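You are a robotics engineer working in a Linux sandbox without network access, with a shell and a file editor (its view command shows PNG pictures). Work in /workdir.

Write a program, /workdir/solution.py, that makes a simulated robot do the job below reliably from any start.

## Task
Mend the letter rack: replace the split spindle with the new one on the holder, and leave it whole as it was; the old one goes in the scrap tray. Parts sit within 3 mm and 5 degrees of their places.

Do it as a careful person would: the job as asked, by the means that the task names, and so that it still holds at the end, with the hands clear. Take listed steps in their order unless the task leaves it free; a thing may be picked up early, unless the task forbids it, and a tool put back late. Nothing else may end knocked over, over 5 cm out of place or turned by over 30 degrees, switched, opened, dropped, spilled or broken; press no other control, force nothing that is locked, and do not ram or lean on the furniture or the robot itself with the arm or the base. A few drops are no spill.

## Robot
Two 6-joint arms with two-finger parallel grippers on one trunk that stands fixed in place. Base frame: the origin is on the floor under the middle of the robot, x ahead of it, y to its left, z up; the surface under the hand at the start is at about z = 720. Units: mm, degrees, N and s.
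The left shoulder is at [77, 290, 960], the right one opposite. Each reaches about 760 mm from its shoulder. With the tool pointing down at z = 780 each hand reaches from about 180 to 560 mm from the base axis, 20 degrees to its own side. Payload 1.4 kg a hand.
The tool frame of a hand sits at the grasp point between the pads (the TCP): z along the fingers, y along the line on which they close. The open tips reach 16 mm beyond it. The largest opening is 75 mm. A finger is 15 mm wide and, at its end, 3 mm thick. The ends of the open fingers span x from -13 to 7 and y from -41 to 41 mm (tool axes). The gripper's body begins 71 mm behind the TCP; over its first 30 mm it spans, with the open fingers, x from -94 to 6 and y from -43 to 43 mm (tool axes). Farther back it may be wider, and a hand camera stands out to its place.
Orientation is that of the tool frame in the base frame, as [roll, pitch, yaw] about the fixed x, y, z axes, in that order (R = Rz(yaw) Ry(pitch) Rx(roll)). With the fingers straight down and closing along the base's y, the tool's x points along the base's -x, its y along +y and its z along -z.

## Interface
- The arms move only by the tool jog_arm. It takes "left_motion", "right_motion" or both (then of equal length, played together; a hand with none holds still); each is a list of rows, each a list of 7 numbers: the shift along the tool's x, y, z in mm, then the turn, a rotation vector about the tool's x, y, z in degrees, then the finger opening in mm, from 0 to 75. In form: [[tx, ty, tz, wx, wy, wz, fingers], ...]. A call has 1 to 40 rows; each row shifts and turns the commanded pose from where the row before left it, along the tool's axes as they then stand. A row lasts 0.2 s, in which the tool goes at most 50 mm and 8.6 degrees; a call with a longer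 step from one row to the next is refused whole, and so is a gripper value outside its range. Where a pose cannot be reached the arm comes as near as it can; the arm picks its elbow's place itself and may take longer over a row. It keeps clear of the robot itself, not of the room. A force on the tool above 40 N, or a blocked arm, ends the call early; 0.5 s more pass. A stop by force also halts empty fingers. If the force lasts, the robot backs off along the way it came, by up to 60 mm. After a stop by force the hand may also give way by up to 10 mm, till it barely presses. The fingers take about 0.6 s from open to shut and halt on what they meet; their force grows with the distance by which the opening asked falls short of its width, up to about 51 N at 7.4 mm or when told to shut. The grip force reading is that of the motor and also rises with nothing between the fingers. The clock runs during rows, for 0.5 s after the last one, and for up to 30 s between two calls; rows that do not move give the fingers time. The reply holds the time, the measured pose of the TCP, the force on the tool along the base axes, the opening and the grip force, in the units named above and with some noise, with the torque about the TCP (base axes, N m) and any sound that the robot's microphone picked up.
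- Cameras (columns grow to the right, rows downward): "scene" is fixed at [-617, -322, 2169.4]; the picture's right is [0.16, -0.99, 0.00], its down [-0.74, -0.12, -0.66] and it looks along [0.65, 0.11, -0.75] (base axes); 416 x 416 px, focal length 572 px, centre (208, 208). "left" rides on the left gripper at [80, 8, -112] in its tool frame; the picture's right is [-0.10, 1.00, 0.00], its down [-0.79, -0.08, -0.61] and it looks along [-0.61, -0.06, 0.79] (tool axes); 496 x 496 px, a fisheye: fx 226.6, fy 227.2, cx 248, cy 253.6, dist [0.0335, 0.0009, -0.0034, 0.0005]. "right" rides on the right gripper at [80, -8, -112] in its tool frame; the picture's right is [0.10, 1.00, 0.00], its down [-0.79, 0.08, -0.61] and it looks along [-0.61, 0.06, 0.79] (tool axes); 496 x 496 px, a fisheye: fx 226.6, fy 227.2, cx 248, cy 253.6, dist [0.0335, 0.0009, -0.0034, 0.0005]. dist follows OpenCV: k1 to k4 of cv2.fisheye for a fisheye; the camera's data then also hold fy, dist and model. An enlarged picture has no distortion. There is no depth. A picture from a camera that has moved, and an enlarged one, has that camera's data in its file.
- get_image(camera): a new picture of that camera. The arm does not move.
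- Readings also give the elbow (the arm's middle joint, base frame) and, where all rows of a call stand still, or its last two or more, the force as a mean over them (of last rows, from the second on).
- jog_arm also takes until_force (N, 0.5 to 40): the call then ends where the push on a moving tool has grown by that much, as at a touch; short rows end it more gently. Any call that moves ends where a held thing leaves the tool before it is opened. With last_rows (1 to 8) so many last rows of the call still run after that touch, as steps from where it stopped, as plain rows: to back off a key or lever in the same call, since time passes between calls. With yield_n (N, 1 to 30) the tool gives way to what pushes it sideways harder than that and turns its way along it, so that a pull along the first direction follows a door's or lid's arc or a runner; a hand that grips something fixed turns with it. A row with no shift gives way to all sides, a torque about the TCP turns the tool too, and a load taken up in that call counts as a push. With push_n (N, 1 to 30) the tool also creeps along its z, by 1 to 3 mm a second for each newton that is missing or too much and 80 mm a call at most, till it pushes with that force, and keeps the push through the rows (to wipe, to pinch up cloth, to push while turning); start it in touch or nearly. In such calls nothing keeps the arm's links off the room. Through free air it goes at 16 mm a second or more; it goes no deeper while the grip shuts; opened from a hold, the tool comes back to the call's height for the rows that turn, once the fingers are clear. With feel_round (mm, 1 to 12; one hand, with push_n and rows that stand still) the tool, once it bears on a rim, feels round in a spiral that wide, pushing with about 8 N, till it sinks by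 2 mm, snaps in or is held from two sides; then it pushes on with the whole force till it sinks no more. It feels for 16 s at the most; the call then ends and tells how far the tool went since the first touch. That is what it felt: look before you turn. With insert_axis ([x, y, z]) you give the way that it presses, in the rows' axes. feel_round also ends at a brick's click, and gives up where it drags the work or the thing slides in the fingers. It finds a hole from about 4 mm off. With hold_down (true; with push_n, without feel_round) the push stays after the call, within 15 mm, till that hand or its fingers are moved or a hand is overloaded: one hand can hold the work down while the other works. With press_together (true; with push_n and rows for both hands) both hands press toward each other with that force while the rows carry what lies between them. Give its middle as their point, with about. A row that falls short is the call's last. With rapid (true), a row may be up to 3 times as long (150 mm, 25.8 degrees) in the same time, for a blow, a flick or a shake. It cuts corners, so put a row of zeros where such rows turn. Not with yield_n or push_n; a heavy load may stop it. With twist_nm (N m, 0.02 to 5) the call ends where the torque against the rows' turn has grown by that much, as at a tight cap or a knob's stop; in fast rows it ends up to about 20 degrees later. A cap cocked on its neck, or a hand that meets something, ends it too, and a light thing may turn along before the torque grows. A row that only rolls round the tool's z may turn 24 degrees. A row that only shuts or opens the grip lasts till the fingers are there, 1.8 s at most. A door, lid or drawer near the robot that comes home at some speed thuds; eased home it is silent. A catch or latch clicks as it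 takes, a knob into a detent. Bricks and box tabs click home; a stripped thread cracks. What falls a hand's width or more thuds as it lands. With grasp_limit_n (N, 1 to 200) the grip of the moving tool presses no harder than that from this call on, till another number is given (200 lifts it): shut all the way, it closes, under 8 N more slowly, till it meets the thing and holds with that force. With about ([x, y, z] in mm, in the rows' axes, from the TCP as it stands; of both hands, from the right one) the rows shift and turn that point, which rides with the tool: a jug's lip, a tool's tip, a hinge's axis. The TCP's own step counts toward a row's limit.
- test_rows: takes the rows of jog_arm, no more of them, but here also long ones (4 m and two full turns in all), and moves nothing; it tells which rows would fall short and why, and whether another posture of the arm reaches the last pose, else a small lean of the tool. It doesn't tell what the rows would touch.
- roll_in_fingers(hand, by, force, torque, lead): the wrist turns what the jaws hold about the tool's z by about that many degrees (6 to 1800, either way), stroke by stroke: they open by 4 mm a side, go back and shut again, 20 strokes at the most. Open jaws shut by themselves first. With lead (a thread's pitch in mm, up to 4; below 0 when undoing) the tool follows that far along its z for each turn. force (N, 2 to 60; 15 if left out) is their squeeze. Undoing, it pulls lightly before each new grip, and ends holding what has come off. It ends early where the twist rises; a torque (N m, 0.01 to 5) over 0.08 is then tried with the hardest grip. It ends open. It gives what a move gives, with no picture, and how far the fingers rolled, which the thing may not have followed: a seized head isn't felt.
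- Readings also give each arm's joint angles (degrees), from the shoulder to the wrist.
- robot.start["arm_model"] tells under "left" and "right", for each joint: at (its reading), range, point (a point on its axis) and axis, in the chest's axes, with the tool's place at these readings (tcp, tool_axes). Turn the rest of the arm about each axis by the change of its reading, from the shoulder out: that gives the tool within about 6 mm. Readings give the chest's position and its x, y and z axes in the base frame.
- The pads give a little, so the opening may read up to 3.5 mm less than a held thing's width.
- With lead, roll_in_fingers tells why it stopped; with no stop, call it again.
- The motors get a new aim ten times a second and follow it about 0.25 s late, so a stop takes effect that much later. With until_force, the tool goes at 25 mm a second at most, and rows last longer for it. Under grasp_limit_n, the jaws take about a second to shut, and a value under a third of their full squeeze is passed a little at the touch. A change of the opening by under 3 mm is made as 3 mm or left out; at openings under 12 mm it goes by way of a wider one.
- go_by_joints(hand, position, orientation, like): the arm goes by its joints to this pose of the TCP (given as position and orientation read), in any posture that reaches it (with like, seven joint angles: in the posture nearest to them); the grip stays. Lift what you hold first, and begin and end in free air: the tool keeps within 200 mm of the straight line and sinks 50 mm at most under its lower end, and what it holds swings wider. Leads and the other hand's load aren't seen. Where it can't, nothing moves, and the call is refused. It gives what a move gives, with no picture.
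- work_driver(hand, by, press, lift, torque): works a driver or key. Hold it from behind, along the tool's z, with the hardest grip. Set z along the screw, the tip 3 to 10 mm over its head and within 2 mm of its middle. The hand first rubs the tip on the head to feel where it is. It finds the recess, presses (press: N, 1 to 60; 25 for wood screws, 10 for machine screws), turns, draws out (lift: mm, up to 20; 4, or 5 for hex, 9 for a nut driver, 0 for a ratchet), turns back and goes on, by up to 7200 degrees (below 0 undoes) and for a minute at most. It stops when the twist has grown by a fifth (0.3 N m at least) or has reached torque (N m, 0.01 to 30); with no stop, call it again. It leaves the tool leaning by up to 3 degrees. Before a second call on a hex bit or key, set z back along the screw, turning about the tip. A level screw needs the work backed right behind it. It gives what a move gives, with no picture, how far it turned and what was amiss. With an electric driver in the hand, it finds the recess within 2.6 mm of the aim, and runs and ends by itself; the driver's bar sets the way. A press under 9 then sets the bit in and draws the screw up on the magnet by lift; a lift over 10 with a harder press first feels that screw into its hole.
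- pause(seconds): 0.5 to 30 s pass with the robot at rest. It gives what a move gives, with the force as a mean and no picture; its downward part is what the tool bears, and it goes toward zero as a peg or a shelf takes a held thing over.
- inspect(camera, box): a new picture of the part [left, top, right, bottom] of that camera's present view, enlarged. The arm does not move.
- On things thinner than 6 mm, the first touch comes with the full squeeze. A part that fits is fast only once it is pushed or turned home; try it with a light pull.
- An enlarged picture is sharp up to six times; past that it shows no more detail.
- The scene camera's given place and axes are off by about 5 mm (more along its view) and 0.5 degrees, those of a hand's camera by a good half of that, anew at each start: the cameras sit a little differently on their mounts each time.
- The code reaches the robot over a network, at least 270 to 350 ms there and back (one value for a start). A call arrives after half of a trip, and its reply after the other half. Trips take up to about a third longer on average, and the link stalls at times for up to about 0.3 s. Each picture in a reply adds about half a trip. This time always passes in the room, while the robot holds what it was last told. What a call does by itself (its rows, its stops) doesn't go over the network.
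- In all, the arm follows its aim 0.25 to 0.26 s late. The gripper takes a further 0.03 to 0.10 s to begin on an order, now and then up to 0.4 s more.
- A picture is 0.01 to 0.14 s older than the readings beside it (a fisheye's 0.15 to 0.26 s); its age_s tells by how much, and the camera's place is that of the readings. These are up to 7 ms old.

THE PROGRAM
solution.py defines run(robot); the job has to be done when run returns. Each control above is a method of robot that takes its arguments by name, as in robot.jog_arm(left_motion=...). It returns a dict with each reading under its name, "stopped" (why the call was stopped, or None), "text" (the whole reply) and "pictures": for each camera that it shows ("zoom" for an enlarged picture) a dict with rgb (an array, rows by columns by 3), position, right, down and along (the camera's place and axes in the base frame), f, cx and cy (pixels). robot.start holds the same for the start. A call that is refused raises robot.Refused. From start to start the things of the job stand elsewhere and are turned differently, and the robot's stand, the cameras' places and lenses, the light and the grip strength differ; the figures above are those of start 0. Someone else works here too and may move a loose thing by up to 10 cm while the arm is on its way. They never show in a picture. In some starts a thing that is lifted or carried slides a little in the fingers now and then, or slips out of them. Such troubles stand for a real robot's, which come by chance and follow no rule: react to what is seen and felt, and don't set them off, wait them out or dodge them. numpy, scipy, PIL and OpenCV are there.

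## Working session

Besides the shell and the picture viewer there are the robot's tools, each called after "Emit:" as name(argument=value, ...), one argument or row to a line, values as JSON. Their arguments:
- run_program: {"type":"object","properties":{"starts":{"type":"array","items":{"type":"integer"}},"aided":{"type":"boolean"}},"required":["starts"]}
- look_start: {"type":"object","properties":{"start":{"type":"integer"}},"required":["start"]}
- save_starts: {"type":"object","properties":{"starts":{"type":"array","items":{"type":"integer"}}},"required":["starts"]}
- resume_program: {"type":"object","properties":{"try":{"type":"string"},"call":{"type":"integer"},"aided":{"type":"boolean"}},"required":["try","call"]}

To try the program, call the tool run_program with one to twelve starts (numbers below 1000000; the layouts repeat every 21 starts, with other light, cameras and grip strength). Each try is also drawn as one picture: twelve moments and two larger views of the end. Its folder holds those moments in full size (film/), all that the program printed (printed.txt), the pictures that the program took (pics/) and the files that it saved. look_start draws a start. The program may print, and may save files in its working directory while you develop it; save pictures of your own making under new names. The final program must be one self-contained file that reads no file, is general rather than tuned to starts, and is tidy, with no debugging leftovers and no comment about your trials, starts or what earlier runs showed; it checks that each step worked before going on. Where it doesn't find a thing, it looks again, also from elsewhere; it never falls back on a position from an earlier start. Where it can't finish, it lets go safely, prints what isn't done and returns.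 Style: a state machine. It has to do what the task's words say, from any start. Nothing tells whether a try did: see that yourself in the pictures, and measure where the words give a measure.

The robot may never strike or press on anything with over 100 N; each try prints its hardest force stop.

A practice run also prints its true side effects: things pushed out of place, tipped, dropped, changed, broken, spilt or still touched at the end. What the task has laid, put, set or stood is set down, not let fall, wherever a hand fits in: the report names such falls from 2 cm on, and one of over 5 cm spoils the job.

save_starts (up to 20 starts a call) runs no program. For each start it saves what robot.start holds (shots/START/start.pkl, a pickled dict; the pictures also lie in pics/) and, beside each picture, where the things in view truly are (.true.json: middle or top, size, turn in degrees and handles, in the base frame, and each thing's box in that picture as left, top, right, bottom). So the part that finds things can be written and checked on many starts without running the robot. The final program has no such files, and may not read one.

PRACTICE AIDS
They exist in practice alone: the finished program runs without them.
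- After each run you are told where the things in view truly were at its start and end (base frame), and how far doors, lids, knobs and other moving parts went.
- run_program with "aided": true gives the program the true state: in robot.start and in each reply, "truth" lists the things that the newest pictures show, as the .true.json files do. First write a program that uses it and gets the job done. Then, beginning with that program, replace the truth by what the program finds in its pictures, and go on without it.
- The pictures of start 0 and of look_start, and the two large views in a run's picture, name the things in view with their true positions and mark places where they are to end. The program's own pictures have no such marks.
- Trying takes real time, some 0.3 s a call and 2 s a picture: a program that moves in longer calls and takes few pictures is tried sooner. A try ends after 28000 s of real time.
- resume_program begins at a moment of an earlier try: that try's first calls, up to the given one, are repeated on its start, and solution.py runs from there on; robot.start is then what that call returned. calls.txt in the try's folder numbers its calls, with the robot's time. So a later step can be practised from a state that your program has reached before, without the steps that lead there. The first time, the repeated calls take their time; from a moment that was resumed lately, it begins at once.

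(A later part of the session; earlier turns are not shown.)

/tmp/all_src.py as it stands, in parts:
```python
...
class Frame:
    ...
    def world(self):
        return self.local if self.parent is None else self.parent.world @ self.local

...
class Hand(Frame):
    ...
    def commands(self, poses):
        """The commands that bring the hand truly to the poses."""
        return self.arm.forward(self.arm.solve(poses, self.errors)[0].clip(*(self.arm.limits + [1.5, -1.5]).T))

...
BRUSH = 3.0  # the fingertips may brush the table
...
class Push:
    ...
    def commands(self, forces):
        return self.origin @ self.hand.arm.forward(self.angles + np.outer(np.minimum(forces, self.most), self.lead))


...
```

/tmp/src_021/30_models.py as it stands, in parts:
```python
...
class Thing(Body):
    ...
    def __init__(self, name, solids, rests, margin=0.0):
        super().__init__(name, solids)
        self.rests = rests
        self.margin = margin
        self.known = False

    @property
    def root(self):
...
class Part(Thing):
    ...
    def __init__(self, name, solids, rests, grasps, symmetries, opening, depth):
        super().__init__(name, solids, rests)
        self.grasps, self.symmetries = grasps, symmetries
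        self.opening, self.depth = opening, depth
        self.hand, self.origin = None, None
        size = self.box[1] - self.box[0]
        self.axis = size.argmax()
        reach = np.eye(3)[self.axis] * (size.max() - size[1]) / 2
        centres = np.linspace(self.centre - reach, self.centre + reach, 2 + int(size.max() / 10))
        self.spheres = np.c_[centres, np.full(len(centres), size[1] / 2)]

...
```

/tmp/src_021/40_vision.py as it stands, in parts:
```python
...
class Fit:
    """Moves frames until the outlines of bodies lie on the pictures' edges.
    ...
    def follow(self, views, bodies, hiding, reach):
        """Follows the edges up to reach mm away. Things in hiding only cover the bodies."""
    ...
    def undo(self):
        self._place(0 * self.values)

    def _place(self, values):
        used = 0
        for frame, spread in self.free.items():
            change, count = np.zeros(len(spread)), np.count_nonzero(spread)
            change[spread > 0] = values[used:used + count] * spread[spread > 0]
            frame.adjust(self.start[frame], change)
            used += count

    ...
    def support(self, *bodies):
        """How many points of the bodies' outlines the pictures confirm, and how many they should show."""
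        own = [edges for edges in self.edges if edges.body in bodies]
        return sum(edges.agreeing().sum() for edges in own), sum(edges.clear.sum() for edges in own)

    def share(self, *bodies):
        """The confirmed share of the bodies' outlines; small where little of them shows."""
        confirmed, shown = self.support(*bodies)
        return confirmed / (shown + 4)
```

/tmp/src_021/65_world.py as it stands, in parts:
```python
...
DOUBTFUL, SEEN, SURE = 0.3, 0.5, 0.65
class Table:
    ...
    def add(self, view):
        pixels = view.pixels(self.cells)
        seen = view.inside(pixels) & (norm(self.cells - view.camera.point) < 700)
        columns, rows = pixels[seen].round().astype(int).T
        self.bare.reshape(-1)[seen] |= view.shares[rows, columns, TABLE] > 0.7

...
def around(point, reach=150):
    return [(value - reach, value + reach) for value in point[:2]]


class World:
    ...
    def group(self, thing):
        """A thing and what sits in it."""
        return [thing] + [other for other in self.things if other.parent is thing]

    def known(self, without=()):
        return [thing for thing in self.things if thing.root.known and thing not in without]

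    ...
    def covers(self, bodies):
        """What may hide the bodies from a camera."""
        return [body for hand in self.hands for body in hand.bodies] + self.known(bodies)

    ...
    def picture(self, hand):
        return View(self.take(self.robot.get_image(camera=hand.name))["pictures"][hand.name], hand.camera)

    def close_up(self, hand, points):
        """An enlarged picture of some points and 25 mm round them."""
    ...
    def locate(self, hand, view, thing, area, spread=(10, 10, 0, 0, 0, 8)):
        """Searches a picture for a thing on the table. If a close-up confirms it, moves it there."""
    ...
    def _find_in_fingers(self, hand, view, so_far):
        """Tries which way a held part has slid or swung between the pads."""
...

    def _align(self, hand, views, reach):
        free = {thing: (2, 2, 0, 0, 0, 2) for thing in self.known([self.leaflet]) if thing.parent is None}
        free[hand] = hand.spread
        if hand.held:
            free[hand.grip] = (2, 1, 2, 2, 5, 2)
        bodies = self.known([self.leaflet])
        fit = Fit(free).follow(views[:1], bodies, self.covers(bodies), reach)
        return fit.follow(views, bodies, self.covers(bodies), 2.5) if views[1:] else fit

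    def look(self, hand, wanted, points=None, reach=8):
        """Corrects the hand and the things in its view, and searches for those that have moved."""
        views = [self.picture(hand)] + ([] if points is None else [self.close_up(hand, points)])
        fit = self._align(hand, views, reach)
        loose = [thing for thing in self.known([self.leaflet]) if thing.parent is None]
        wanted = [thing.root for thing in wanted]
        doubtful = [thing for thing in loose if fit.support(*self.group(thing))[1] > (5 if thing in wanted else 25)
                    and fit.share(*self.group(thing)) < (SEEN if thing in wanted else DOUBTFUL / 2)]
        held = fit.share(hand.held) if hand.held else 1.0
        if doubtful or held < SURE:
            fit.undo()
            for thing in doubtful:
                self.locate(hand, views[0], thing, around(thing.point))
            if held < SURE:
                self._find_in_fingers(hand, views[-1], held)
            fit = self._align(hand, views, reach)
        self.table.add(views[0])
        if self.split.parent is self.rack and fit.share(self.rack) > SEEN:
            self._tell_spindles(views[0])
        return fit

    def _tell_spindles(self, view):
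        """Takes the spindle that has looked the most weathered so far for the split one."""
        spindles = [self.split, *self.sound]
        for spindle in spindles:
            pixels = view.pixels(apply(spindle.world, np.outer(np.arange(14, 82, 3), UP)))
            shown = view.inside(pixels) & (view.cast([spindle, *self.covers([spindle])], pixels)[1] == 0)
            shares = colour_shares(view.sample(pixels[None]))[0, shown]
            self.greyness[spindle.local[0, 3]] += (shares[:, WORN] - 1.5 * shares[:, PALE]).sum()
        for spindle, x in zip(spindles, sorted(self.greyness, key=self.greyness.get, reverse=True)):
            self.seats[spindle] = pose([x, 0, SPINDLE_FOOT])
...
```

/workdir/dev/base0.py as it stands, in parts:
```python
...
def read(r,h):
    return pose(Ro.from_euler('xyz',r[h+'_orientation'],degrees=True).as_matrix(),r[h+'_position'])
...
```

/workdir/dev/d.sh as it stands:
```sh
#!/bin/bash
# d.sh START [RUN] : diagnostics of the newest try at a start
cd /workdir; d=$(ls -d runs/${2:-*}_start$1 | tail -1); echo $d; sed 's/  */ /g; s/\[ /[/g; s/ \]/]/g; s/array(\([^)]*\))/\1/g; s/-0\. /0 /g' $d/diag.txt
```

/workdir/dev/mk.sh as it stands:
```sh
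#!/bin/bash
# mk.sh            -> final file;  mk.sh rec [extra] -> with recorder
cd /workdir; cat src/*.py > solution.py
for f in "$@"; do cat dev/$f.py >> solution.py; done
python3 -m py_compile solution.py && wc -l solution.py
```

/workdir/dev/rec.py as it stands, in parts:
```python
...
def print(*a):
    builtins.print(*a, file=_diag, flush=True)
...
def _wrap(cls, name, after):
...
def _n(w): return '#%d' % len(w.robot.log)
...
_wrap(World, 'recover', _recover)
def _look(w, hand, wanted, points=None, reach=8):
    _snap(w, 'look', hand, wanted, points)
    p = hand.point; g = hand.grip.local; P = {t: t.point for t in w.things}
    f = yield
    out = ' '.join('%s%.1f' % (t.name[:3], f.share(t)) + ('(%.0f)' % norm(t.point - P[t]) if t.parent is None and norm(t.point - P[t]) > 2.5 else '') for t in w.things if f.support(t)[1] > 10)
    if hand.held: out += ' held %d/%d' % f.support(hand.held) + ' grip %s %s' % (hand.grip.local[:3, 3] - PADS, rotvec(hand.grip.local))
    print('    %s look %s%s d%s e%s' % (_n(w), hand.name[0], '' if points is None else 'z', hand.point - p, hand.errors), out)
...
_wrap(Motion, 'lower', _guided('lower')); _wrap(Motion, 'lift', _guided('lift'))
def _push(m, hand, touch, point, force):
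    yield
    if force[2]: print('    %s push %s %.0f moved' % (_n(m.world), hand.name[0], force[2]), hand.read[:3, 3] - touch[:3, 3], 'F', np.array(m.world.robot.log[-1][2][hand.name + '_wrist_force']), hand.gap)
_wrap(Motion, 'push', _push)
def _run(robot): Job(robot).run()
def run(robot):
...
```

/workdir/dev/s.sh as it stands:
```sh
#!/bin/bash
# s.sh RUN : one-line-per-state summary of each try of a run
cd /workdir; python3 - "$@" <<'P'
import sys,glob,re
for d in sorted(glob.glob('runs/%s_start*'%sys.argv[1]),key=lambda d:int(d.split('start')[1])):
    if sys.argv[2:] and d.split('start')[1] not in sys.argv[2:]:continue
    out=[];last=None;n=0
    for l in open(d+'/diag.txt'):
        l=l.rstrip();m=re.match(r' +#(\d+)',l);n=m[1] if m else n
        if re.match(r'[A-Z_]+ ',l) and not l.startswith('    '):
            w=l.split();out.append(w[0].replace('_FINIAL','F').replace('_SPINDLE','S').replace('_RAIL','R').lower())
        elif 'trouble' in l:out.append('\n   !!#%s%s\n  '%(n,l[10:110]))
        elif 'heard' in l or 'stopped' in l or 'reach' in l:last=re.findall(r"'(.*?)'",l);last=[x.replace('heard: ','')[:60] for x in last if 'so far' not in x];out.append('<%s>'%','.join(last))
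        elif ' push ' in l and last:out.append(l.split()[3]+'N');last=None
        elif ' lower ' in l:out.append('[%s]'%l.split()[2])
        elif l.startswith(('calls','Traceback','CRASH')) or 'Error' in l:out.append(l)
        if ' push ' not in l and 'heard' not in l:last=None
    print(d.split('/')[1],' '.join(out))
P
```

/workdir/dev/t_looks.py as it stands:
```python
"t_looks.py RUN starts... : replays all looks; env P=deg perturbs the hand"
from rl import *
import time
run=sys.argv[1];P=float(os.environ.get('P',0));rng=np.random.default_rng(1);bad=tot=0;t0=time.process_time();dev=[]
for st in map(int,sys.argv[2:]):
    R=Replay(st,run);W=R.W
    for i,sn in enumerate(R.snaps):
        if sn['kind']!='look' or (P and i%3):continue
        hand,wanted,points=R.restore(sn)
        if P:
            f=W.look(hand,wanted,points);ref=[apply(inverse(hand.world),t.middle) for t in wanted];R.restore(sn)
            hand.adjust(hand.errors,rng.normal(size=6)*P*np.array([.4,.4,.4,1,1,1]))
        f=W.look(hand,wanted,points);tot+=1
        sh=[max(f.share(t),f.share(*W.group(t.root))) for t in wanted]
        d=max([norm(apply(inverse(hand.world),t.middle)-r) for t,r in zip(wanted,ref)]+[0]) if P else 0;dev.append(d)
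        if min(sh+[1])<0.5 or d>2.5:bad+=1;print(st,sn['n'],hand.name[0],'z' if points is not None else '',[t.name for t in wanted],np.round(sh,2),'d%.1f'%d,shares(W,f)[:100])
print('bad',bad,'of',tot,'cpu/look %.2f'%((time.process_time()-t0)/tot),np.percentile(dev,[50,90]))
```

```bash
cd /workdir; python3 - <<'E'
def sub(f,a,b,n=1):
    s=open(f).read();assert s.count(a)==n,(f,a,s.count(a));open(f,'w').write(s.replace(a,b))
f='src/65_world.py'
s=open(f).read()
a=s.index('    def _align(');b=s.index('        self.table.add(views[0])\n        if self.split.parent')
s=s[:a]+'''    def _align(self, hand, views, reach):
        free = {thing: thing.spread for thing in self.known([self.leaflet]) if thing.parent is None}
        free[hand] = hand.spread
        if hand.held:
            free[hand.grip] = (2, 1, 2, 2, 5, 2)
        bodies = self.known([self.leaflet])
        fit = Fit(free).follow(views[:1], bodies, self.covers(bodies), reach)
        return fit.follow(views, bodies, self.covers(bodies), 2.5) if views[1:] else fit

    def _doubtful(self, fit, wanted):
        """The loose things that a fit should have confirmed and has not."""
        loose = [thing for thing in self.known([self.leaflet]) if thing.parent is None]
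        limits = {thing: (5, SEEN) if thing in wanted else (25, DOUBTFUL / 2) for thing in loose}
        return [thing for thing, (shown, share) in limits.items()
                if fit.support(*self.group(thing))[1] > shown and fit.share(*self.group(thing)) < share]

    def look(self, hand, wanted, points=None):
        """Corrects the hand and the things in its view, and searches for those that have moved."""
        views = [self.picture(hand)] + ([] if points is None else [self.close_up(hand, points)])
        wanted = [thing.root for thing in wanted]
        fit = self._align(hand, views, 8)
        for reach in (4, 16):
            if set(self._doubtful(fit, wanted)) & set(wanted):
                confirmed = fit.support(*self.things)[0]
                fit.undo()
                other = self._align(hand, views, reach)
                fit = other if other.support(*self.things)[0] > confirmed else fit
                fit.redo()
        doubtful = self._doubtful(fit, wanted)
        held = fit.share(hand.held) if hand.held else 1.0
        if doubtful or held < SURE:
            moved = [thing for root in doubtful for thing in self.group(root)]
            if fit.share(*self.known([hand.held, *moved])) < SEEN:
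                fit.undo()
            found = [self.locate(hand, views[0], thing, around(thing.point)) for thing in doubtful]
            if held < SURE:
                self._find_in_fingers(hand, views[-1], held)
            fit = self._align(hand, views, 4 if any(found) else 8)
'''+s[b:]
open(f,'w').write(s)
sub('src/40_vision.py','''        self._place(0 * self.values)
''','''        self._place(0 * self.values)

    def redo(self):
        self._place(self.values)
''')
sub('src/30_models.py','''        self.margin = margin
        self.known = False
''','''        self.margin = margin
        self.known = False
        self.spread = (2, 2, 0, 0, 0, 2)
''')
sub('src/30_models.py','''        self.hand, self.origin = None, None
''','''        self.hand, self.origin = None, None
        self.spread = (5, 5, 0, 0, 0, 5)
''')
sub('dev/rec.py','def _look(w, hand, wanted, points=None, reach=8):','def _look(w, hand, wanted, points=None):')
s=open('dev/rec.py').read()
a=s.index('def _push(');b=s.index('def _run(')
s=s[:a]+'''def _press(m, forces):
    yield
    print('    %s push' % _n(m.world), *['%s %.0f moved %s F %s' % (p.hand.name[0], f, p.hand.read[:3, 3] - p.commands([0.])[0][:3, 3], np.array(m.world.robot.log[-1][2][p.hand.name + '_wrist_force'])) for p, f in list(forces.items())[::-1]])
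_wrap(Motion, 'press', _press)
'''+s[b:]
open('dev/rec.py','w').write(s)
E
cd dev; (python3 t_looks.py 021 3 5 6 18 1 > /tmp/a.txt & P=2.5 python3 t_looks.py 021 4 8 9 11 17 20 > /tmp/b.txt; wait); cat /tmp/a.txt /tmp/b.txt
```

```text
3 409 r  ['finial'] [0.39] d0.0 rac 98/101 hol 46/50 new 17/21 rai 21/23 fin 11/24 spi 23/24
6 462 l  ['finial'] [0.32] d0.0 rac 101/133 tra 107/116 new 15/18 rai 26/31 fin 8/21 spl 54/58 spi 17/20 spi 12/18
18 18 r  ['rack'] [0.29] d0.0 rac 38/136 rai 29/117 fin 18/38 fin 19/59 spl 3/7 spi 2/6 spi 1/13
18 35 r  ['rack'] [0.32] d0.0 rac 37/139 rai 73/119 fin 5/37 fin 8/55 spl 0/6 spi 1/6 spi 0/16
bad 4 of 160 cpu/look 1.14 [0. 0.]
4 33 l  ['finial'] [0.3] d15.7 rac 17/44 hol 3/10 tra 16/60 new 2/14 rai 0/10 fin 10/29 spi 1/8
4 168 r  ['rail'] [0.46] d18.3 rac 80/135 hol 11/42 new 0/23 rai 9/38 fin 0/22 fin 3/15 spl 0/7 spi 0/6 spi 0/5
8 35 l  ['finial'] [0.4] d10.6 rac 8/37 tra 106/139 rai 18/36 fin 12/26 fin 3/29 spl 3/7 spi 2/7 spi 3/10
8 235 l z ['rail'] [0.76] d12.4 rac 63/133 tra 192/327 new 0/14 rai 269/350 fin 6/25 spi 26/93
8 242 l z ['split spindle'] [0.45] d3.2 rac 369/754 hol 6/34 tra 31/43 new 22/46 rai 103/118 spl 60/174 spi 69/147 spi 66/182
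8 298 r  ['new spindle'] [0.44] d4.2 hol 22/77 new 15/30 fin 0/5
8 398 l z ['rail'] [0.82] d5.9 rac 171/281 hol 37/56 tra 128/223 new 2/20 rai 233/281 fin 20/20 fin 15/47 spl 15/54 spi 0/15 spi 0/
8 425 r z ['finial', 'rack'] [0.68 0.04] d25.8 rac 5/245 hol 7/31 tra 23/49 new 5/23 rai 2/153 fin 2/21 fin 87/124 spi 3/37 spi 4/24
8 459 l  ['finial'] [0.79] d4.6 rac 22/137 tra 33/103 new 2/13 rai 9/48 fin 22/24 fin 6/22 spl 0/48 spi 1/13 spi 3/16
9 36 l  ['finial'] [0.59] d4.3 rac 33/81 tra 22/81 rai 27/41 fin 19/28 fin 13/15 spl 2/5 spi 8/11 spi 7/13
9 98 l z ['rack'] [0.12] d28.7 rac 34/282 hol 0/8 rai 15/182 fin 10/29 spl 4/41 spi 3/90 spi 3/23
9 232 r z ['rail'] [0.75] d22.0 hol 13/44 rai 353/464
9 240 l z ['split spindle'] [0.24] d22.2 rac 77/610 hol 1/16 new 12/36 rai 0/33 fin 1/25 spl 54/222 spi 12/183 spi 66/156
9 288 r  ['new spindle'] [0.14] d50.4 hol 7/84 new 5/31
9 315 r  ['new spindle', 'rack'] [0.59 0.16] d45.5 rac 34/206 hol 0/29 tra 1/87 new 57/92 rai 0/64 fin 0/28 spl 0/37 spi 4/48 spi 1/46
9 413 r z ['finial', 'rack'] [0.8  0.04] d19.2 rac 11/337 hol 27/54 new 1/7 rai 4/137 fin 0/5 fin 101/122 spi 2/17 spi 2/7
11 171 r  ['rail'] [0.27] d32.6 rac 42/127 hol 3/39 tra 0/85 new 0/22 rai 0/22 fin 0/23 fin 0/17 spl 1/6 spi 2/6 spi 0/4
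11 209 l z ['split spindle'] [0.52] d4.3 rac 415/742 hol 4/26 tra 4/4 new 17/35 rai 6/30 fin 10/23 spl 66/142 spi 60/128 spi 58/135
11 255 l  ['new spindle'] [0.71] d4.2 rac 25/79 hol 60/78 tra 22/30 new 25/37 rai 17/38
11 279 l  ['new spindle', 'rack'] [0.83 0.19] d20.3 rac 26/131 hol 8/44 new 78/90 rai 0/45 fin 0/19 spi 2/44 spi 1/43
11 392 r z ['finial', 'rack'] [0.86 0.46] d6.3 rac 138/347 hol 41/46 new 20/67 rai 94/107 fin 113/127 spi 8/36 spi 33/77
17 38 l  ['finial'] [0.08] d20.9 rac 12/111 tra 0/103 rai 4/71 fin 0/29 fin 5/31 spl 0/9 spi 0/7 spi 0/8
17 84 l z ['finial'] [0.14] d25.3 rac 65/137 rai 6/235 fin 4/123 spl 0/17 spi 1/16 spi 0/22
17 181 r  ['rack'] [0.07] d30.6 rac 11/187 tra 0/23 rai 6/69 fin 6/31 fin 5/67 spl 3/58 spi 4/53 spi 0/66
17 195 l z ['finial'] [0.16] d20.1 rac 78/125 tra 0/8 rai 7/229 fin 3/172 spl 0/10 spi 0/9 spi 0/10
20 40 l  ['finial'] [0.08] d19.4 rac 10/118 hol 7/19 tra 21/25 rai 0/11 fin 0/26 fin 5/34 spl 0/7 spi 1/6 spi 0/7
20 66 r  ['rack'] [0.07] d29.6 rac 1/210 hol 0/23 tra 11/105 new 0/33 rai 5/74 fin 2/34 fin 13/59 spl 13/68 spi 1/71 spi 4/61
20 187 r  ['rack'] [0.38] d30.2 rac 57/147 tra 10/42 rai 12/163 fin 10/38 fin 25/94 spl 9/84 spi 1/56 spi 12/76
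bad 28 of 70 cpu/look 3.97 [ 1.26 26.1 ]
```

```bash
cd /workdir; python3 - <<'E'
def sub(f,a,b,n=1):
    s=open(f).read();assert s.count(a)==n,(f,a,s.count(a));open(f,'w').write(s.replace(a,b))
f='src/65_world.py'
sub(f,'''            found = [self.locate(hand, views[0], thing, around(thing.point)) for thing in doubtful]
            if held < SURE:
                self._find_in_fingers(hand, views[-1], held)
            fit = self._align(hand, views, 4 if any(found) else 8)
''','''            if held < SURE:
                self._find_in_fingers(hand, views[-1], held)
            fits = [self.locate(hand, views[0], thing, around(thing.point)) for thing in doubtful]
            close_ups = [found.edges[0].view for found in fits if found]
            fit = self._align(hand, views + close_ups, 3 if close_ups else 8)
''')
E
cd dev; python3 t_looks.py 021 3 6; cd ..; bash dev/mk.sh rec
```

```text
bad 0 of 98 cpu/look 1.25 [0. 0.]
1972 solution.py
```

Emit:
run_program(
  starts=[1,17,20,18,4,5,16,19],
  aided=true,
)

```text
start 1: the program ran to its end; ended at 887 s after 616 calls; force stops 0; side effects: none; picture: runs/023_start1/film.png
truly, at the start (base frame, mm): letter rack middle [546.0, -193.0, 772.0], turned -161.0 degrees; spindle middle [572.0, -155.0, 768.0], turned -161.0 degrees; spindle middle [529.0, -335.0, 772.0], turned -103.0 degrees; spindle middle [502.0, -179.0, 768.0], turned -161.0 degrees; top rail middle [537.0, -167.0, 804.0], turned -161.0 degrees; ball finial middle [607.0, -143.0, 823.0], turned -161.0 degrees; ball finial middle [467.0, -191.0, 823.0], turned -161.0 degrees; split spindle middle [537.0, -167.0, 768.0], turned -161.0 degrees; tray top [471.0, 80.0, 724.0], turned -161.0 degrees; scrap tray middle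 [471.0, 80.0, 731.0], turned -161.0 degrees; holder middle [529.0, -335.0, 731.0], turned -103.0 degrees
truly, at the end (base frame, mm): letter rack middle [547.0, -191.0, 772.0], turned -161.0 degrees; spindle middle [573.0, -152.0, 768.0], turned -161.0 degrees; spindle middle [538.0, -164.0, 768.0], turned 20.0 degrees; spindle middle [503.0, -176.0, 768.0], turned -161.0 degrees; top rail middle [538.0, -165.0, 804.0], turned -161.0 degrees; ball finial middle [608.0, -140.0, 823.0], turned 83.0 degrees; ball finial middle [468.0, -188.0, 823.0], turned -160.0 degrees; split spindle middle [493.0, 81.0, 731.0], turned 65.0 degrees; tray top [471.0, 80.0, 724.0], turned -160.0 degrees; holder middle [529.0, -335.0, 731.0], turned -103.0 degrees; scrap tray middle [471.0, 80.0, 731.0], turned -160.0 degrees

start 17: the program ran to its end; ended at 749 s after 514 calls; force stops 0; side effects: none; picture: runs/023_start17/film.png
truly, at the start (base frame, mm): letter rack middle [530.0, 128.0, 772.0], turned -121.0 degrees; spindle middle [525.0, 174.0, 768.0], turned -121.0 degrees; spindle middle [520.0, -218.0, 772.0], turned -169.0 degrees; spindle middle [487.0, 110.0, 768.0], turned -121.0 degrees; top rail middle [506.0, 142.0, 804.0], turned -121.0 degrees; ball finial middle [544.0, 205.0, 823.0], turned -121.0 degrees; ball finial middle [468.0, 78.0, 823.0], turned -121.0 degrees; split spindle middle [506.0, 142.0, 768.0], turned -121.0 degrees; tray top [624.0, -56.0, 724.0], turned 66.0 degrees; holder middle [520.0, -218.0, 731.0], turned -169.0 degrees; scrap tray middle [624.0, -56.0, 731.0], turned 66.0 degrees
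truly, at the end (base frame, mm): letter rack middle [529.0, 127.0, 772.0], turned -120.0 degrees; spindle middle [524.0, 173.0, 768.0], turned -121.0 degrees; spindle middle [505.0, 142.0, 768.0], turned -120.0 degrees; spindle middle [486.0, 109.0, 768.0], turned -121.0 degrees; top rail middle [505.0, 142.0, 804.0], turned -120.0 degrees; ball finial middle [542.0, 205.0, 823.0], turned -120.0 degrees; ball finial middle [467.0, 78.0, 823.0], turned -150.0 degrees; split spindle middle [675.0, -47.0, 731.0], turned 165.0 degrees; tray top [624.0, -56.0, 724.0], turned 66.0 degrees; holder middle [519.0, -218.0, 731.0], turned -169.0 degrees

start 20: the program ran to its end; ended at 708 s after 480 calls; force stops 0; side effects: none; picture: runs/023_start20/film.png
truly, at the start (base frame, mm): letter rack middle [506.0, 154.0, 772.0], turned -98.0 degrees; spindle middle [484.0, 194.0, 768.0], turned -98.0 degrees; spindle middle [619.0, -71.0, 772.0], turned -79.0 degrees; spindle middle [473.0, 121.0, 768.0], turned -98.0 degrees; top rail middle [478.0, 158.0, 804.0], turned -98.0 degrees; ball finial middle [489.0, 231.0, 823.0], turned -98.0 degrees; ball finial middle [468.0, 85.0, 823.0], turned -98.0 degrees; split spindle middle [478.0, 158.0, 768.0], turned -98.0 degrees; tray top [520.0, 370.0, 724.0], turned -90.0 degrees; scrap tray middle [520.0, 370.0, 731.0], turned -90.0 degrees; holder middle [619.0, -71.0, 731.0], turned -79.0 degrees
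truly, at the end (base frame, mm): letter rack middle [507.0, 154.0, 772.0], turned -98.0 degrees; spindle middle [484.0, 195.0, 768.0], turned -98.0 degrees; spindle middle [479.0, 159.0, 768.0], turned 22.0 degrees; spindle middle [473.0, 122.0, 768.0], turned -98.0 degrees; top rail middle [479.0, 159.0, 804.0], turned -98.0 degrees; ball finial middle [490.0, 232.0, 823.0], turned -97.0 degrees; ball finial middle [468.0, 85.0, 823.0], turned -98.0 degrees; split spindle middle [528.0, 346.0, 731.0], turned 15.0 degrees; tray top [521.0, 368.0, 724.0], turned -90.0 degrees; scrap tray middle [521.0, 368.0, 731.0], turned -90.0 degrees

start 18: the program ran to its end; ended at 719 s after 500 calls; force stops 0; side effects: none; picture: runs/023_start18/film.png
truly, at the start (base frame, mm): letter rack middle [506.0, 172.0, 772.0], turned -98.0 degrees; spindle middle [484.0, 213.0, 768.0], turned -98.0 degrees; spindle middle [649.0, -179.0, 772.0], turned -115.0 degrees; spindle middle [473.0, 140.0, 768.0], turned -98.0 degrees; top rail middle [479.0, 176.0, 804.0], turned -98.0 degrees; ball finial middle [489.0, 250.0, 823.0], turned -98.0 degrees; ball finial middle [468.0, 103.0, 823.0], turned -98.0 degrees; split spindle middle [479.0, 176.0, 768.0], turned -98.0 degrees; tray top [694.0, -27.0, 724.0], turned 51.0 degrees; holder middle [649.0, -179.0, 731.0], turned -115.0 degrees
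truly, at the end (base frame, mm): letter rack middle [506.0, 175.0, 772.0], turned -99.0 degrees; spindle middle [484.0, 216.0, 768.0], turned -99.0 degrees; spindle middle [479.0, 179.0, 768.0], turned -9.0 degrees; spindle middle [473.0, 142.0, 768.0], turned -99.0 degrees; top rail middle [478.0, 179.0, 804.0], turned -99.0 degrees; ball finial middle [490.0, 252.0, 823.0], turned -99.0 degrees; ball finial middle [467.0, 106.0, 823.0], turned -98.0 degrees; split spindle middle [674.0, -58.0, 731.0], turned -62.0 degrees; tray top [695.0, -27.0, 724.0], turned 51.0 degrees

start 4: the program ran to its end; ended at 694 s after 484 calls; force stops 0; side effects: none; picture: runs/023_start4/film.png
truly, at the start (base frame, mm): letter rack middle [447.0, -96.0, 772.0], turned -48.0 degrees; spindle middle [402.0, -87.0, 768.0], turned -48.0 degrees; spindle middle [660.0, 28.0, 772.0], turned -18.0 degrees; spindle middle [451.0, -142.0, 768.0], turned -48.0 degrees; top rail middle [426.0, -114.0, 804.0], turned -48.0 degrees; ball finial middle [377.0, -60.0, 823.0], turned -48.0 degrees; ball finial middle [476.0, -169.0, 823.0], turned -48.0 degrees; split spindle middle [426.0, -114.0, 768.0], turned -48.0 degrees; tray top [348.0, 181.0, 724.0], turned -161.0 degrees; scrap tray middle [348.0, 181.0, 731.0], turned -161.0 degrees
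truly, at the end (base frame, mm): letter rack middle [447.0, -95.0, 772.0], turned -48.0 degrees; spindle middle [402.0, -87.0, 768.0], turned -48.0 degrees; spindle middle [426.0, -115.0, 768.0], turned -28.0 degrees; spindle middle [451.0, -142.0, 768.0], turned -48.0 degrees; top rail middle [427.0, -114.0, 804.0], turned -48.0 degrees; ball finial middle [377.0, -59.0, 823.0], turned -33.0 degrees; ball finial middle [476.0, -169.0, 823.0], turned -47.0 degrees; split spindle middle [365.0, 198.0, 731.0], turned -54.0 degrees; tray top [352.0, 183.0, 724.0], turned -161.0 degrees; scrap tray middle [352.0, 183.0, 731.0], turned -161.0 degrees

start 5: the program ran to its end; ended at 715 s after 482 calls; force stops 0; side effects: none; picture: runs/023_start5/film.png
truly, at the start (base frame, mm): letter rack middle [427.0, -49.0, 772.0], turned 149.0 degrees; spindle middle [473.0, -44.0, 768.0], turned 149.0 degrees; spindle middle [434.0, -308.0, 772.0], turned -144.0 degrees; spindle middle [410.0, -6.0, 768.0], turned 149.0 degrees; top rail middle [442.0, -25.0, 804.0], turned 149.0 degrees; ball finial middle [505.0, -64.0, 823.0], turned 149.0 degrees; ball finial middle [379.0, 14.0, 823.0], turned 149.0 degrees; split spindle middle [442.0, -25.0, 768.0], turned 149.0 degrees; tray top [629.0, 106.0, 724.0], turned -135.0 degrees; holder middle [434.0, -308.0, 731.0], turned -144.0 degrees; scrap tray middle [629.0, 106.0, 731.0], turned -135.0 degrees; letter rack leaflet middle [709.0, -170.0, 853.0], turned -133.0 degrees
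truly, at the end (base frame, mm): letter rack middle [428.0, -49.0, 772.0], turned 149.0 degrees; spindle middle [474.0, -44.0, 768.0], turned 149.0 degrees; spindle middle [443.0, -25.0, 768.0], turned -91.0 degrees; spindle middle [411.0, -5.0, 768.0], turned 149.0 degrees; top rail middle [442.0, -24.0, 804.0], turned 149.0 degrees; ball finial middle [506.0, -63.0, 823.0], turned 149.0 degrees; ball finial middle [379.0, 14.0, 823.0], turned 148.0 degrees; split spindle middle [638.0, 129.0, 731.0], turned 140.0 degrees; tray top [631.0, 107.0, 724.0], turned -135.0 degrees; holder middle [433.0, -308.0, 731.0], turned -144.0 degrees

start 16: the program ran to its end; ended at 737 s after 486 calls; force stops 0; side effects: none; picture: runs/023_start16/film.png
truly, at the start (base frame, mm): letter rack middle [489.0, -120.0, 772.0], turned -89.0 degrees; spindle middle [461.0, -83.0, 768.0], turned -89.0 degrees; spindle middle [622.0, -127.0, 772.0], turned -130.0 degrees; spindle middle [462.0, -157.0, 768.0], turned -89.0 degrees; top rail middle [461.0, -120.0, 804.0], turned -89.0 degrees; ball finial middle [460.0, -46.0, 823.0], turned -89.0 degrees; ball finial middle [462.0, -194.0, 823.0], turned -89.0 degrees; split spindle middle [461.0, -120.0, 768.0], turned -89.0 degrees; tray top [558.0, 193.0, 724.0], turned -158.0 degrees; holder middle [622.0, -127.0, 731.0], turned -130.0 degrees; scrap tray middle [558.0, 193.0, 731.0], turned -158.0 degrees
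truly, at the end (base frame, mm): letter rack middle [490.0, -118.0, 772.0], turned -89.0 degrees; spindle middle [462.0, -82.0, 768.0], turned -90.0 degrees; spindle middle [462.0, -119.0, 768.0], turned 166.0 degrees; spindle middle [462.0, -156.0, 768.0], turned -89.0 degrees; top rail middle [462.0, -119.0, 804.0], turned -89.0 degrees; ball finial middle [461.0, -45.0, 823.0], turned -105.0 degrees; ball finial middle [463.0, -193.0, 823.0], turned -88.0 degrees; split spindle middle [544.0, 180.0, 731.0], turned -87.0 degrees; tray top [558.0, 192.0, 724.0], turned -158.0 degrees; scrap tray middle [558.0, 192.0, 731.0], turned -158.0 degrees

start 19: the program ran to its end; ended at 717 s after 492 calls; force stops 0; side effects: none; picture: runs/023_start19/film.png
truly, at the start (base frame, mm): letter rack middle [438.0, 56.0, 772.0], turned 4.0 degrees; spindle middle [403.0, 25.0, 768.0], turned 4.0 degrees; spindle middle [577.0, -191.0, 772.0], turned -54.0 degrees; spindle middle [477.0, 30.0, 768.0], turned 4.0 degrees; top rail middle [440.0, 28.0, 804.0], turned 4.0 degrees; ball finial middle [366.0, 23.0, 823.0], turned 4.0 degrees; ball finial middle [514.0, 32.0, 823.0], turned 4.0 degrees; split spindle middle [440.0, 28.0, 768.0], turned 4.0 degrees; tray top [318.0, 205.0, 724.0], turned -45.0 degrees; scrap tray middle [318.0, 205.0, 731.0], turned -45.0 degrees; holder middle [577.0, -191.0, 731.0], turned -54.0 degrees; letter rack leaflet middle [698.0, 182.0, 853.0], turned -54.0 degrees
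truly, at the end (base frame, mm): letter rack middle [439.0, 57.0, 772.0], turned 3.0 degrees; spindle middle [404.0, 27.0, 768.0], turned 3.0 degrees; spindle middle [441.0, 29.0, 768.0], turned -87.0 degrees; spindle middle [478.0, 31.0, 768.0], turned 3.0 degrees; top rail middle [441.0, 28.0, 804.0], turned 3.0 degrees; ball finial middle [367.0, 25.0, 823.0], turned 3.0 degrees; ball finial middle [514.0, 32.0, 823.0], turned 169.0 degrees; split spindle middle [343.0, 193.0, 731.0], turned -70.0 degrees; tray top [321.0, 207.0, 724.0], turned -45.0 degrees; scrap tray middle [321.0, 207.0, 731.0], turned -45.0 degrees; holder middle [576.0, -191.0, 731.0], turned -54.0 degrees
```

```bash
cd /workdir
rm -rf src_v1; cp -r src src_023; bash dev/s.sh 023 | cut -c1-420
```

```text
023_start1 pullf [-0.2] <pop> 7N park [0.8] pullf [-0.8] <pop> 11N park [-0.2] liftr park [0.7] scrap [-2.1] fits [11.6] [11.8] [-1.3] fitr [21.2] [20.9] [1.1] fitf [3.5] [2.8] [4.3] [4.3] [3.0] [3.4] [2.7] [2.9] [8.0] [2.2] <snap> 20N fitf [0.8] <snap> 17N calls 616 cpu 70 clock 887.1
023_start4 pullf [-2.2] <pop> 11N park [-2.1] pullf [-0.5] <pop> 7N park [-2.2] liftr park [0.6] scrap [-2.4] fits [-1.2] fitr [0.2] fitf [1.3] <snap> 10N fitf 
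   !!#436 the finial has moved
   fitf [0.2] <snap> 12N calls 484 cpu 75 clock 693.5
023_start5 pullf [6.8] <pop> 9N park [-1.5] pullf [-0.4] <pop> 9N park [-1.4] liftr park [-0.7] scrap [-2.4] fits [-1.0] fitr [1.4] fitf 
   !!#382 the finial has moved
   fitf [6.1] [0.2] <snap> 7N fitf [0.3] <snap> 14N calls 482 cpu 73 clock 715.1
023_start16 pullf [-2.0] <pop> 5N park <stopped in row 10 (right hand): the held thing left the tool> 
   !!#61 the finial slipped out
   pullf [0.5] <pop> 11N park [-2.0] liftr park [-0.5] scrap [-3.1] fits [-0.6] fitr [1.2] fitf [1.1] <snap> 12N fitf [-0.1] <snap> 22N calls 486 cpu 70 clock 737.1
023_start17 pullf [-2.2] <pop> 15N park [-0.2] pullf [-0.4] <pop> 9N park [-2.0] liftr park [-1.5] scrap [-0.6] fits [-0.7] fitr [21.0] [1.9] fitf 
   !!#396 the finial has moved
   fitf [0.8] <snap> 10N fitf 
   !!#454 the finial has moved
   fitf [7.4] [1.6] <snap> 20N calls 514 cpu 72 clock 748.4
023_start18 pullf [-0.6] <pop> 9N park [0.6] pullf [-1.8] <pop> 11N park [0.4] liftr park [-2.0] scrap [-2.7] fits [10.1] [0.2] fitr [0.3] fitf [0.8] <snap> 14N fitf [8.7] [8.1] [1.5] <snap> 14N calls 500 cpu 66 clock 719.3
023_start19 pullf [4.4] <pop> 7N park [-1.1] pullf [-0.6] <pop> 11N park [-2.3] liftr park [-0.2] scrap [-0.6] fits [-0.4] fitr [1.1] fitf [0.9] <snap> 10N fitf [1.2] <snap> 14N calls 492 cpu 77 clock 717.1
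023_start20 pullf [-1.5] <pop> 11N park [-0.7] pullf [-0.7] <pop> 9N park [-2.4] liftr park [0.6] scrap [-1.4] fits [7.5] [-1.6] fitr [26.8] [0.5] fitf [1.5] <snap> 22N fitf [1.4] <snap> 10N calls 480 cpu 59 clock 708.0
```

```bash
cd /workdir; bash dev/d.sh 16 023 | grep -A12 "slipped" | cut -c1-200; bash dev/d.sh 16 023 | awk '/FIT_FINIAL/{f=1} f' | grep -v push | cut -c1-210 | head -34
```

```text
 trouble: the finial slipped out
SURVEY 
 #66 travel l t30 az0 q6 33 room20 [320. 140. 1060.] off [0.7 -0.1 -0.7]
 #68 travel r t30 az0 q6 33 room20 [320. -140. 1060.] off [0.4 0.6 -3.8]
 #71 locate l rack ('0.86', 489, [458.3, -117.1, 720.4], -89, 0)
 #72 locate r rack ('0.91', 571, [453.9, -117.1, 718.2], -89, 0)
 #73 locate l finial None
 #74 locate r finial ('0.86', 60, [458.8, -319.2, 728.5], -2, 82)
 #74 survey [('rack', 454.0, -117.0, -89), ('hold', 615.0, -122.0, 51), ('tray', 549.0, 200.0, 22), ('leaf', 786.0, 39.0, -86)] [[-0.6, 1.2, -0.2, 3.1, 1.1, -1.], [0.1, 0.5, 0.2, 2.2, 0.8, 0.9]]
PULL_FINIAL finial
 #75 travel r t30 az0 q6 -5 room22 [300. -320. 1060.] off [1.1 -0.3 1.2]
 #76 travel l t46 az-75 q6 64 room19 [453. -164. 869.] off [-0.6 0.6 3.1]
 #77 look l d[1.1 3.3 0.1] e[-0.9 1.1 -0.2 3.8 1.3 -0.7] rac0.9 rai0.8 fin0.5 fin0.6 spl0.7 spi0.7 spi0.8
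FIT_FINIAL finial
 #377 travel r t2 az-1 q6 -1 room21 [469. -318. 875.] off [0.4 0.9 -2.4]
 #379 look r d[-0.2 3.3 1.8] e[0.5 0.3 -0.5 2.6 0.3 1.3] rac0.9 hol0.9 tra0.8 new0.7 rai0.9 fin0.8 fin0.4 spl0.7 spi0.6 spi0.7
 #382 look rz d[0.1 0.1 0.3] e[0.5 0.3 -0.6 2.7 0.2 1.4] rac0.9 hol0.8 fin1.0 fin0.8 spi0.7
 #390 settle 8 [0. -0.1 22.7] [0. 0.1 -0.4]
 #394 settle 3 [-0.4 -0.4 -0.2] [0. -0.1 0.1]
 #398 lift None gap 19.9 1:1.6/0.2/-2 2:2.6/0.6/-5 7:0.1/0.4/-3
 #400 look rz d[-0.2 -0.6 -0.4] e[0.4 0.4 -0.6 2.7 0.3 1.4] rac0.9 hol0.9 new0.3 fin0.9 fin0.8 spi0.6 held 161/180 grip [0 -0.2 -0.7] [0. -1.9 -0.2]
 #402 travel r t82 az-14 q6 17 room23 [443. -39. 869.] off [0.1 -0.1 0.5]
 #403 look r d[2.2 -5.8 -2.8] e[-0.2 0.7 -0.7 3. 0.4 0.3] rac0.7 tra0.8 new0.7 rai0.7 fin0.5 spi0.7 spi0.8 held 23/40 grip [-0.2 -0.1 -0.7] [0. -2. -0.2]
 #406 look rz d[0.7 -0.2 0.1] e[-0.2 0.9 -0.9 2.8 0.6 0.1] rac0.6 tra0.6 new0.8 rai0.9 fin0.8 spi0.7 spi0.8 held 139/173 grip [-0.3 -0.2 -0.5] [0. -2.4 -0.2]
 #409 settle 3 [-0.3 -0.1 21.5] [-0.2 0.1 0.1]
 #422 lower 1.1 gap 19.9 21:0.5/0.3/-1 20:1.5/0.2/1 17:0.9/0.2/0 15:0.9/0.2/0 12:0.7/0.1/0 10:0.7/0.2/1 8:0.8/0.3/2 8:1.3/0.7/4 6:1.7/0.8/4 2:0.3/0.2/3 2:0.3/0.4/5 2:0.7/0.8/8 -1:0.9/0.5/10
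 #425 ['heard: snap']
 #430 look rz d[0.4 -0.8 -1.3] e[-0.2 1.4 -1.1 2.5 1.1 -0.1] rac0.6 tra0.6 new0.7 rai0.7 fin0.9 spi0.7 spi0.9
FIT_FINIAL finial
 #431 travel r t0 az92 q6 96 room22 [376. -223. 875.] off [1.6 0.4 -1.1]
 #432 look r d[-3.1 3.6 2.5] e[0.1 0.7 -0.8 2.9 0.4 -0.] rac0.9 hol0.8 new0.8 rai0.9 fin0.5 spi0.8 spi0.8
 #435 look rz d[0.8 -0.3 1.5] e[0 0.5 -0.8 2.9 0.3 -0.] rac0.8 new0.7 rai0.7 fin0.9 spi0.8
 #437 settle 2 [0.5 -0.3 25.6] [0.1 -0.2 0.]
 #445 settle 7 [0.2 0.1 -0.6] [0.1 0. 0.]
 #449 lift None gap 20.0 3:1.2/0.2/-1 5:1.7/0.3/-2 9:0.5/0.3/-2
 #451 look rz d[0.4 -0.4 0.] e[-0.1 0.5 -0.8 2.8 0.3 -0.1] rac0.8 new0.6 rai0.8 fin0.9 spi0.7 held 118/132 grip [0.5 0.4 0.3] [-0.2 0.4 -0.]
 #453 travel r t0 az-132 q6 98 room20 [455. -188. 878.] off [0. -0.6 1.8]
 #454 look r d[-0.1 -0.2 -0.5] e[-0.1 0.6 -0.8 2.9 0.3 0.] rac0.9 hol0.9 rai0.8 fin0.8 fin0.8 held 33/36 grip [0.5 0.4 0.6] [-0.2 -0.5 -0.]
 #457 look rz d[-0.8 0.9 -0.6] e[0. 0.5 -0.6 2.7 0.3 -0.] rac0.9 hol0.9 rai1.0 fin0.8 fin0.8 held 108/132 grip [0.4 0.4 0.7] [-0.5 0. -0.]
 #459 settle 2 [-0.3 0.5 23.] [0.3 -0.1 -0.]
 #472 lower -0.1 gap 20.0 22:0.5/0.4/1 21:2.2/0.6/3 18:0.1/0.2/2 15:0.4/0.2/2 13:1.0/0.4/2 10:0.5/0.2/2 8:1.0/0.2/2 7:1.2/0.3/4 5:1.2/0.2/5 1:1.2/0.3/2 1:1.1/0.4/5 0:1.1/0.3/7 -0:1.0/0.1/9
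 #479 ['heard: snap']
 #484 look rz d[0.5 0.4 0.3] e[0.2 0.6 -0.8 2.8 0.6 0.1] rac1.0 hol0.9 rai0.9 fin0.4 fin0.8 spi0.8
CHECK 
 #486 travel r t30 az0 q6 -5 room22 [300. -320. 1060.] off [0.9 -0.1 1.1]
calls 486 cpu 70 clock 737.1
```

```bash
cd /workdir; bash dev/d.sh 1 023 | awk '/FIT_SPINDLE/{f=1} f' | grep -E "FIT|look|lower|travel" | cut -c1-230 | head -48
```

```text
FIT_SPINDLE new spindle
 #267 travel r t20 az-73 q6 69 room19 [527. -333. 874.] off [0.9 1.2 -3.6]
 #268 look r d[1. 4.9 6.2] e[-0.3 -0.1 -0.4 0.5 -1.5 -2.9] rac0.9 hol0.7 new0.8 fin0.8
 #271 look rz d[-0.3 0.3 0.3] e[-0.3 -0.1 -0.4 0.7 -1.4 -2.8] rac0.8 hol0.9 new1.0
 #287 look rz d[-0.4 -0.4 0.3] e[-0.4 -0.1 -0.5 0.8 -1.5 -2.8] rac0.9 hol0.9 new0.9 held 142/154 grip [0.2 0 0.2] [-0.4 -0.3 0.2]
 #289 travel r t20 az49 q6 -33 room13 [534. -170. 926.] off [1.2 -2.1 3.1]
 #290 look r d[1.8 -5.5 -1.] e[-0.9 0. -0.4 0.7 -1.1 -2.7] rac0.9 hol0.7 tra0.8 new0.9 rai0.9 fin0.6 spl0.8 spi0.6 spi0.8 held 59/65 grip [0.5 -0.1 0.4] [-0.5 -0.3 0.2]
 #293 look rz d[-0.5 -0.5 0.4] e[-0.9 -0.2 -0.1 0.6 -0.9 -2.9] rac0.9 hol0.8 tra0.7 new0.9 rai1.0 spl0.6 spi0.9 spi0.9 held 214/231 grip [0.3 0 0.] [-0.5 -0.3 0.2]
 #310 lower 11.6 gap 12.2 26:1.3/0.3/3 24:1.0/0.3/4 20:1.1/0.3/2 17:1.6/0.5/2 15:2.1/0.2/3 13:2.0/0.2/3 12:0.6/0.3/5 12:0.5/0.3/7 -0:0.1/0.0/9
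 #316 lower 11.8 gap 12.2 13:2.4/0.3/4 12:1.6/0.3/6 12:1.7/0.6/8 -0:0.3/0.0/10
 #323 look rz d[-1. 2.4 -1.] e[-0.6 -0.2 0 0.5 -1. -2.9] rac0.9 hol0.8 tra0.6 new0.9 rai1.0 spl0.5 spi0.9 spi0.9 held 221/233 grip [0.5 0 -0.1] [-0.6 -0.3 0.2]
 #338 lower -1.3 gap 12.2 18:1.2/0.3/2 17:2.3/0.3/4 12:1.7/0.2/1 12:0.3/0.4/4 9:0.4/0.3/3 8:0.4/0.3/5 4:0.9/0.3/4 2:0.2/0.3/4 0:0.7/0.3/5 -1:0.2/0.3/6 -1:0.1/0.3/8 -0:0.3/0.0/11
 #343 look rz d[0.7 -0.8 0.4] e[-0.7 -0.2 0 0.4 -1. -2.9] rac0.9 hol0.7 tra0.7 new0.9 rai1.0 spl0.6 spi0.9 spi0.9
FIT_RAIL rail
 #345 travel r t20 az30 q6 -2 room25 [474. -75. 874.] off [0.6 -0.9 -3.6]
 #347 look r d[-0.7 -1.1 0.2] e[-0.8 -0.3 0.1 0.6 -1. -3.] rac0.8 tra0.9 new0.8 rai0.9 spl0.7 spi0.8 spi0.8
 #350 look rz d[-0.1 -1.2 -0.2] e[-0.9 -0.3 0.2 0.6 -1. -3.1] rac0.6 tra0.9 new0.7 rai1.0 spl0.5 spi0.6 spi0.9
 #362 look rz d[-0.2 -0.9 -1.2] e[-1. -0.3 0.3 0.4 -1. -3.1] rac0.6 tra0.9 new0.7 rai1.0 spl0.5 spi0.6 spi0.9 held 298/309 grip [-0.8 0.7 -0.9] [-0.5 0.3 0.1]
 #364 travel r t21 az17 q6 -3 room21 [535. -169. 874.] off [-0.7 1.5 2.6]
 #365 look r d[0.1 4.5 2.8] e[-0.5 -0.5 0.1 0.5 -1. -2.8] rac0.9 hol0.8 tra0.8 new0.7 rai0.9 spl0.6 spi0.7 spi0.8 held 103/112 grip [-0.8 0.5 -0.6] [-0.3 0.3 0.2]
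 #368 look rz d[-0.8 -0.2 -1.1] e[-0.5 -0.3 0.1 0.6 -1. -2.8] rac0.7 hol0.7 tra0.5 rai0.9 spl0.6 held 191/217 grip [-0.8 0.7 -0.6] [-0.3 0. 0.2]
 #377 lower 21.2 gap 19.2 35:1.6/0.3/2 31:1.7/0.4/1 28:1.3/0.5/1 27:0.3/0.5/2 25:1.9/0.3/3 22:1.2/0.2/2 22:1.4/0.2/4 21:1.3/0.2/6 -0:0.1/0.0/9
 #383 lower 20.9 gap 19.2 21:1.6/0.1/3 22:1.4/0.5/6 22:1.7/0.8/8 -1:0.8/0.0/10
 #389 look rz d[0.5 0.4 0.2] e[-0.4 -0.3 0 0.6 -0.8 -2.7] rac0.7 hol0.8 tra0.8 rai0.6 spl0.6 held 128/220 grip [-0.7 0.7 -1.] [-0.3 1.5 -0.1]
 #408 lower 1.1 gap 19.2 22:0.5/0.1/-2 20:0.6/0.1/-0 19:0.3/0.1/1 18:0.1/0.1/2 17:0.3/0.2/4 14:0.2/0.3/4 11:0.3/0.3/3 8:0.1/0.3/3 5:0.1/0.2/2 4:0.3/0.3/3 2:0.1/0.3/4 2:0.5/0.3/6 1:0.5/0.3/8 -0:0.7/0.1/11
 #413 look rz d[-0.3 0.1 0.3] e[-0.4 -0.4 0. 0.6 -0.8 -2.7] rac0.7 hol0.9 tra0.8 new0.6 rai0.9 spl0.7 spi0.8 spi0.8
FIT_FINIAL finial
 #415 travel r t26 az83 q6 100 room18 [354. -277. 873.] off [0.9 0.3 -0.8]
 #417 look r d[1.6 0. 3.6] e[-0.6 -0.7 -0.2 0.8 -1.4 -2.8] rac0.9 hol0.9 tra0.9 new0.7 rai0.8 fin0.8 fin0.8 spi0.6 spi0.6
 #420 look rz d[-0.8 -0.5 0.1] e[-0.7 -0.8 0.1 0.7 -1.5 -2.9] rac1.0 hol0.9 rai0.8 fin1.0 fin0.8 spi0.8
 #432 look rz d[-0.4 0.9 0.2] e[-0.6 -0.8 0.1 0.7 -1.6 -2.9] rac1.0 hol0.7 fin0.7 fin0.9 spi0.6 held 56/76 grip [-0.3 0.1 -0.1] [0. -0.3 0.]
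 #435 travel r t26 az-33 q6 -102 room9 [607. -143. 879.] off [0.4 -2.3 3.8]
 #436 look r d[1.6 0.2 -3.8] e[-0.7 -0.3 0.1 0.2 -1.6 -3.1] rac0.8 hol0.7 rai0.6 fin0.7 fin0.6 held 22/28 grip [-0.3 -0.1 -0.1] [0.1 -0.2 0.]
 #439 look rz d[0.1 -0.6 0.1] e[-0.7 -0.4 0.2 0.1 -1.5 -3.] rac0.9 hol0.7 new0.6 rai0.8 fin0.8 fin0.7 spi0.5 spi0.3 held 57/72 grip [-0.2 0. -0.1] [0.1 -0.3 0.]
 #454 lower 3.5 gap 19.7 27:0.4/0.4/5 24:0.8/0.4/5 21:0.6/0.2/4 19:0.3/0.4/5 14:0.9/0.2/3 13:0.5/0.2/4 13:1.2/0.5/6 -4:0.7/0.2/5 9:0.9/0.4/7 3:0.9/0.2/4 3:1.8/0.1/7 0:0.3/0.2/9
 #461 lower 2.8 gap 19.7 5:1.1/0.5/5 4:0.6/0.4/7 3:1.8/0.3/8 3:0.7/0.2/11 0:0.4/0.1/14
 #469 look rz d[0.5 -0.5 1.4] e[-0.8 -0.5 0.2 0 -1.4 -3.] rac0.8 hol0.7 new0.6 rai0.8 fin0.8 fin0.6 spi0.4 spi0.2 held 57/72 grip [-0.2 0. -0.1] [0. -0.3 0.]
 #476 lower 4.3 gap 19.7 8:0.3/0.2/-1 8:0.4/0.1/1 6:0.4/0.1/2 -1:0.5/0.2/3 -1:1.7/0.2/5
 #482 lower 4.3 gap 19.4 5:0.5/0.5/4 4:0.5/0.4/6 4:0.4/0.4/8 4:0.3/0.4/11
 #490 look rz d[-0.3 0.6 -1.4] e[-0.7 -0.4 0.2 -0.1 -1.4 -2.8] rac0.9 hol0.7 new0.2 rai0.8 fin0.8 fin0.7 spi0.5 spi0.4 held 55/67 grip [-0.2 0. -0.2] [0. -0.3 0.]
 #500 lower 3.0 gap 19.4 12:0.9/0.2/2 11:0.6/0.3/3 9:0.9/0.2/3 9:0.7/0.2/6 8:0.5/0.3/7 4:1.3/0.4/6 3:0.6/0.4/7 3:0.8/0.4/10 0:0.7/0.1/12
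 #506 lower 3.4 gap 19.4 4:0.6/0.5/4 3:0.3/0.5/6 4:0.6/0.8/9 -0:0.1/0.1/11
 #512 look rz d[-0.1 0.4 0.] e[-0.7 -0.4 0.2 -0.1 -1.4 -2.8] rac0.9 hol0.7 new0.4 rai0.9 fin0.7 fin0.7 spi0.5 spi0.2 held 52/66 grip [-0.2 0. -0.2] [0. -0.3 0.]
 #523 lower 2.7 gap 19.4 9:0.6/0.3/6 6:0.4/0.3/4 4:0.2/0.4/5 3:0.2/0.3/7 3:0.2/0.3/9 -0:0.2/0.1/12
 #530 lower 2.9 gap 19.4 4:0.3/0.5/4 3:0.5/0.2/6 3:0.8/0.5/9 3:0.9/0.6/11 -0:0.2/0.3/13
 #538 look rz d[-0.2 -0.4 -0.7] e[-0.7 -0.4 0.3 -0.1 -1.4 -2.8] rac0.9 hol0.7 new0.4 rai0.9 fin0.8 fin0.7 spi0.5 spi0.3 held 53/66 grip [-0.2 0 -0.2] [0. -0.3 0.]
 #545 lower 8.0 gap 19.4 11:0.1/0.4/4 9:0.4/0.4/4 8:0.5/0.5/6 8:0.3/0.4/8 -0:0.5/0.2/11
 #551 lower 2.2 gap 19.4 3:1.6/0.8/3 3:1.2/0.4/6 2:1.2/0.4/8 2:1.0/0.5/10
```

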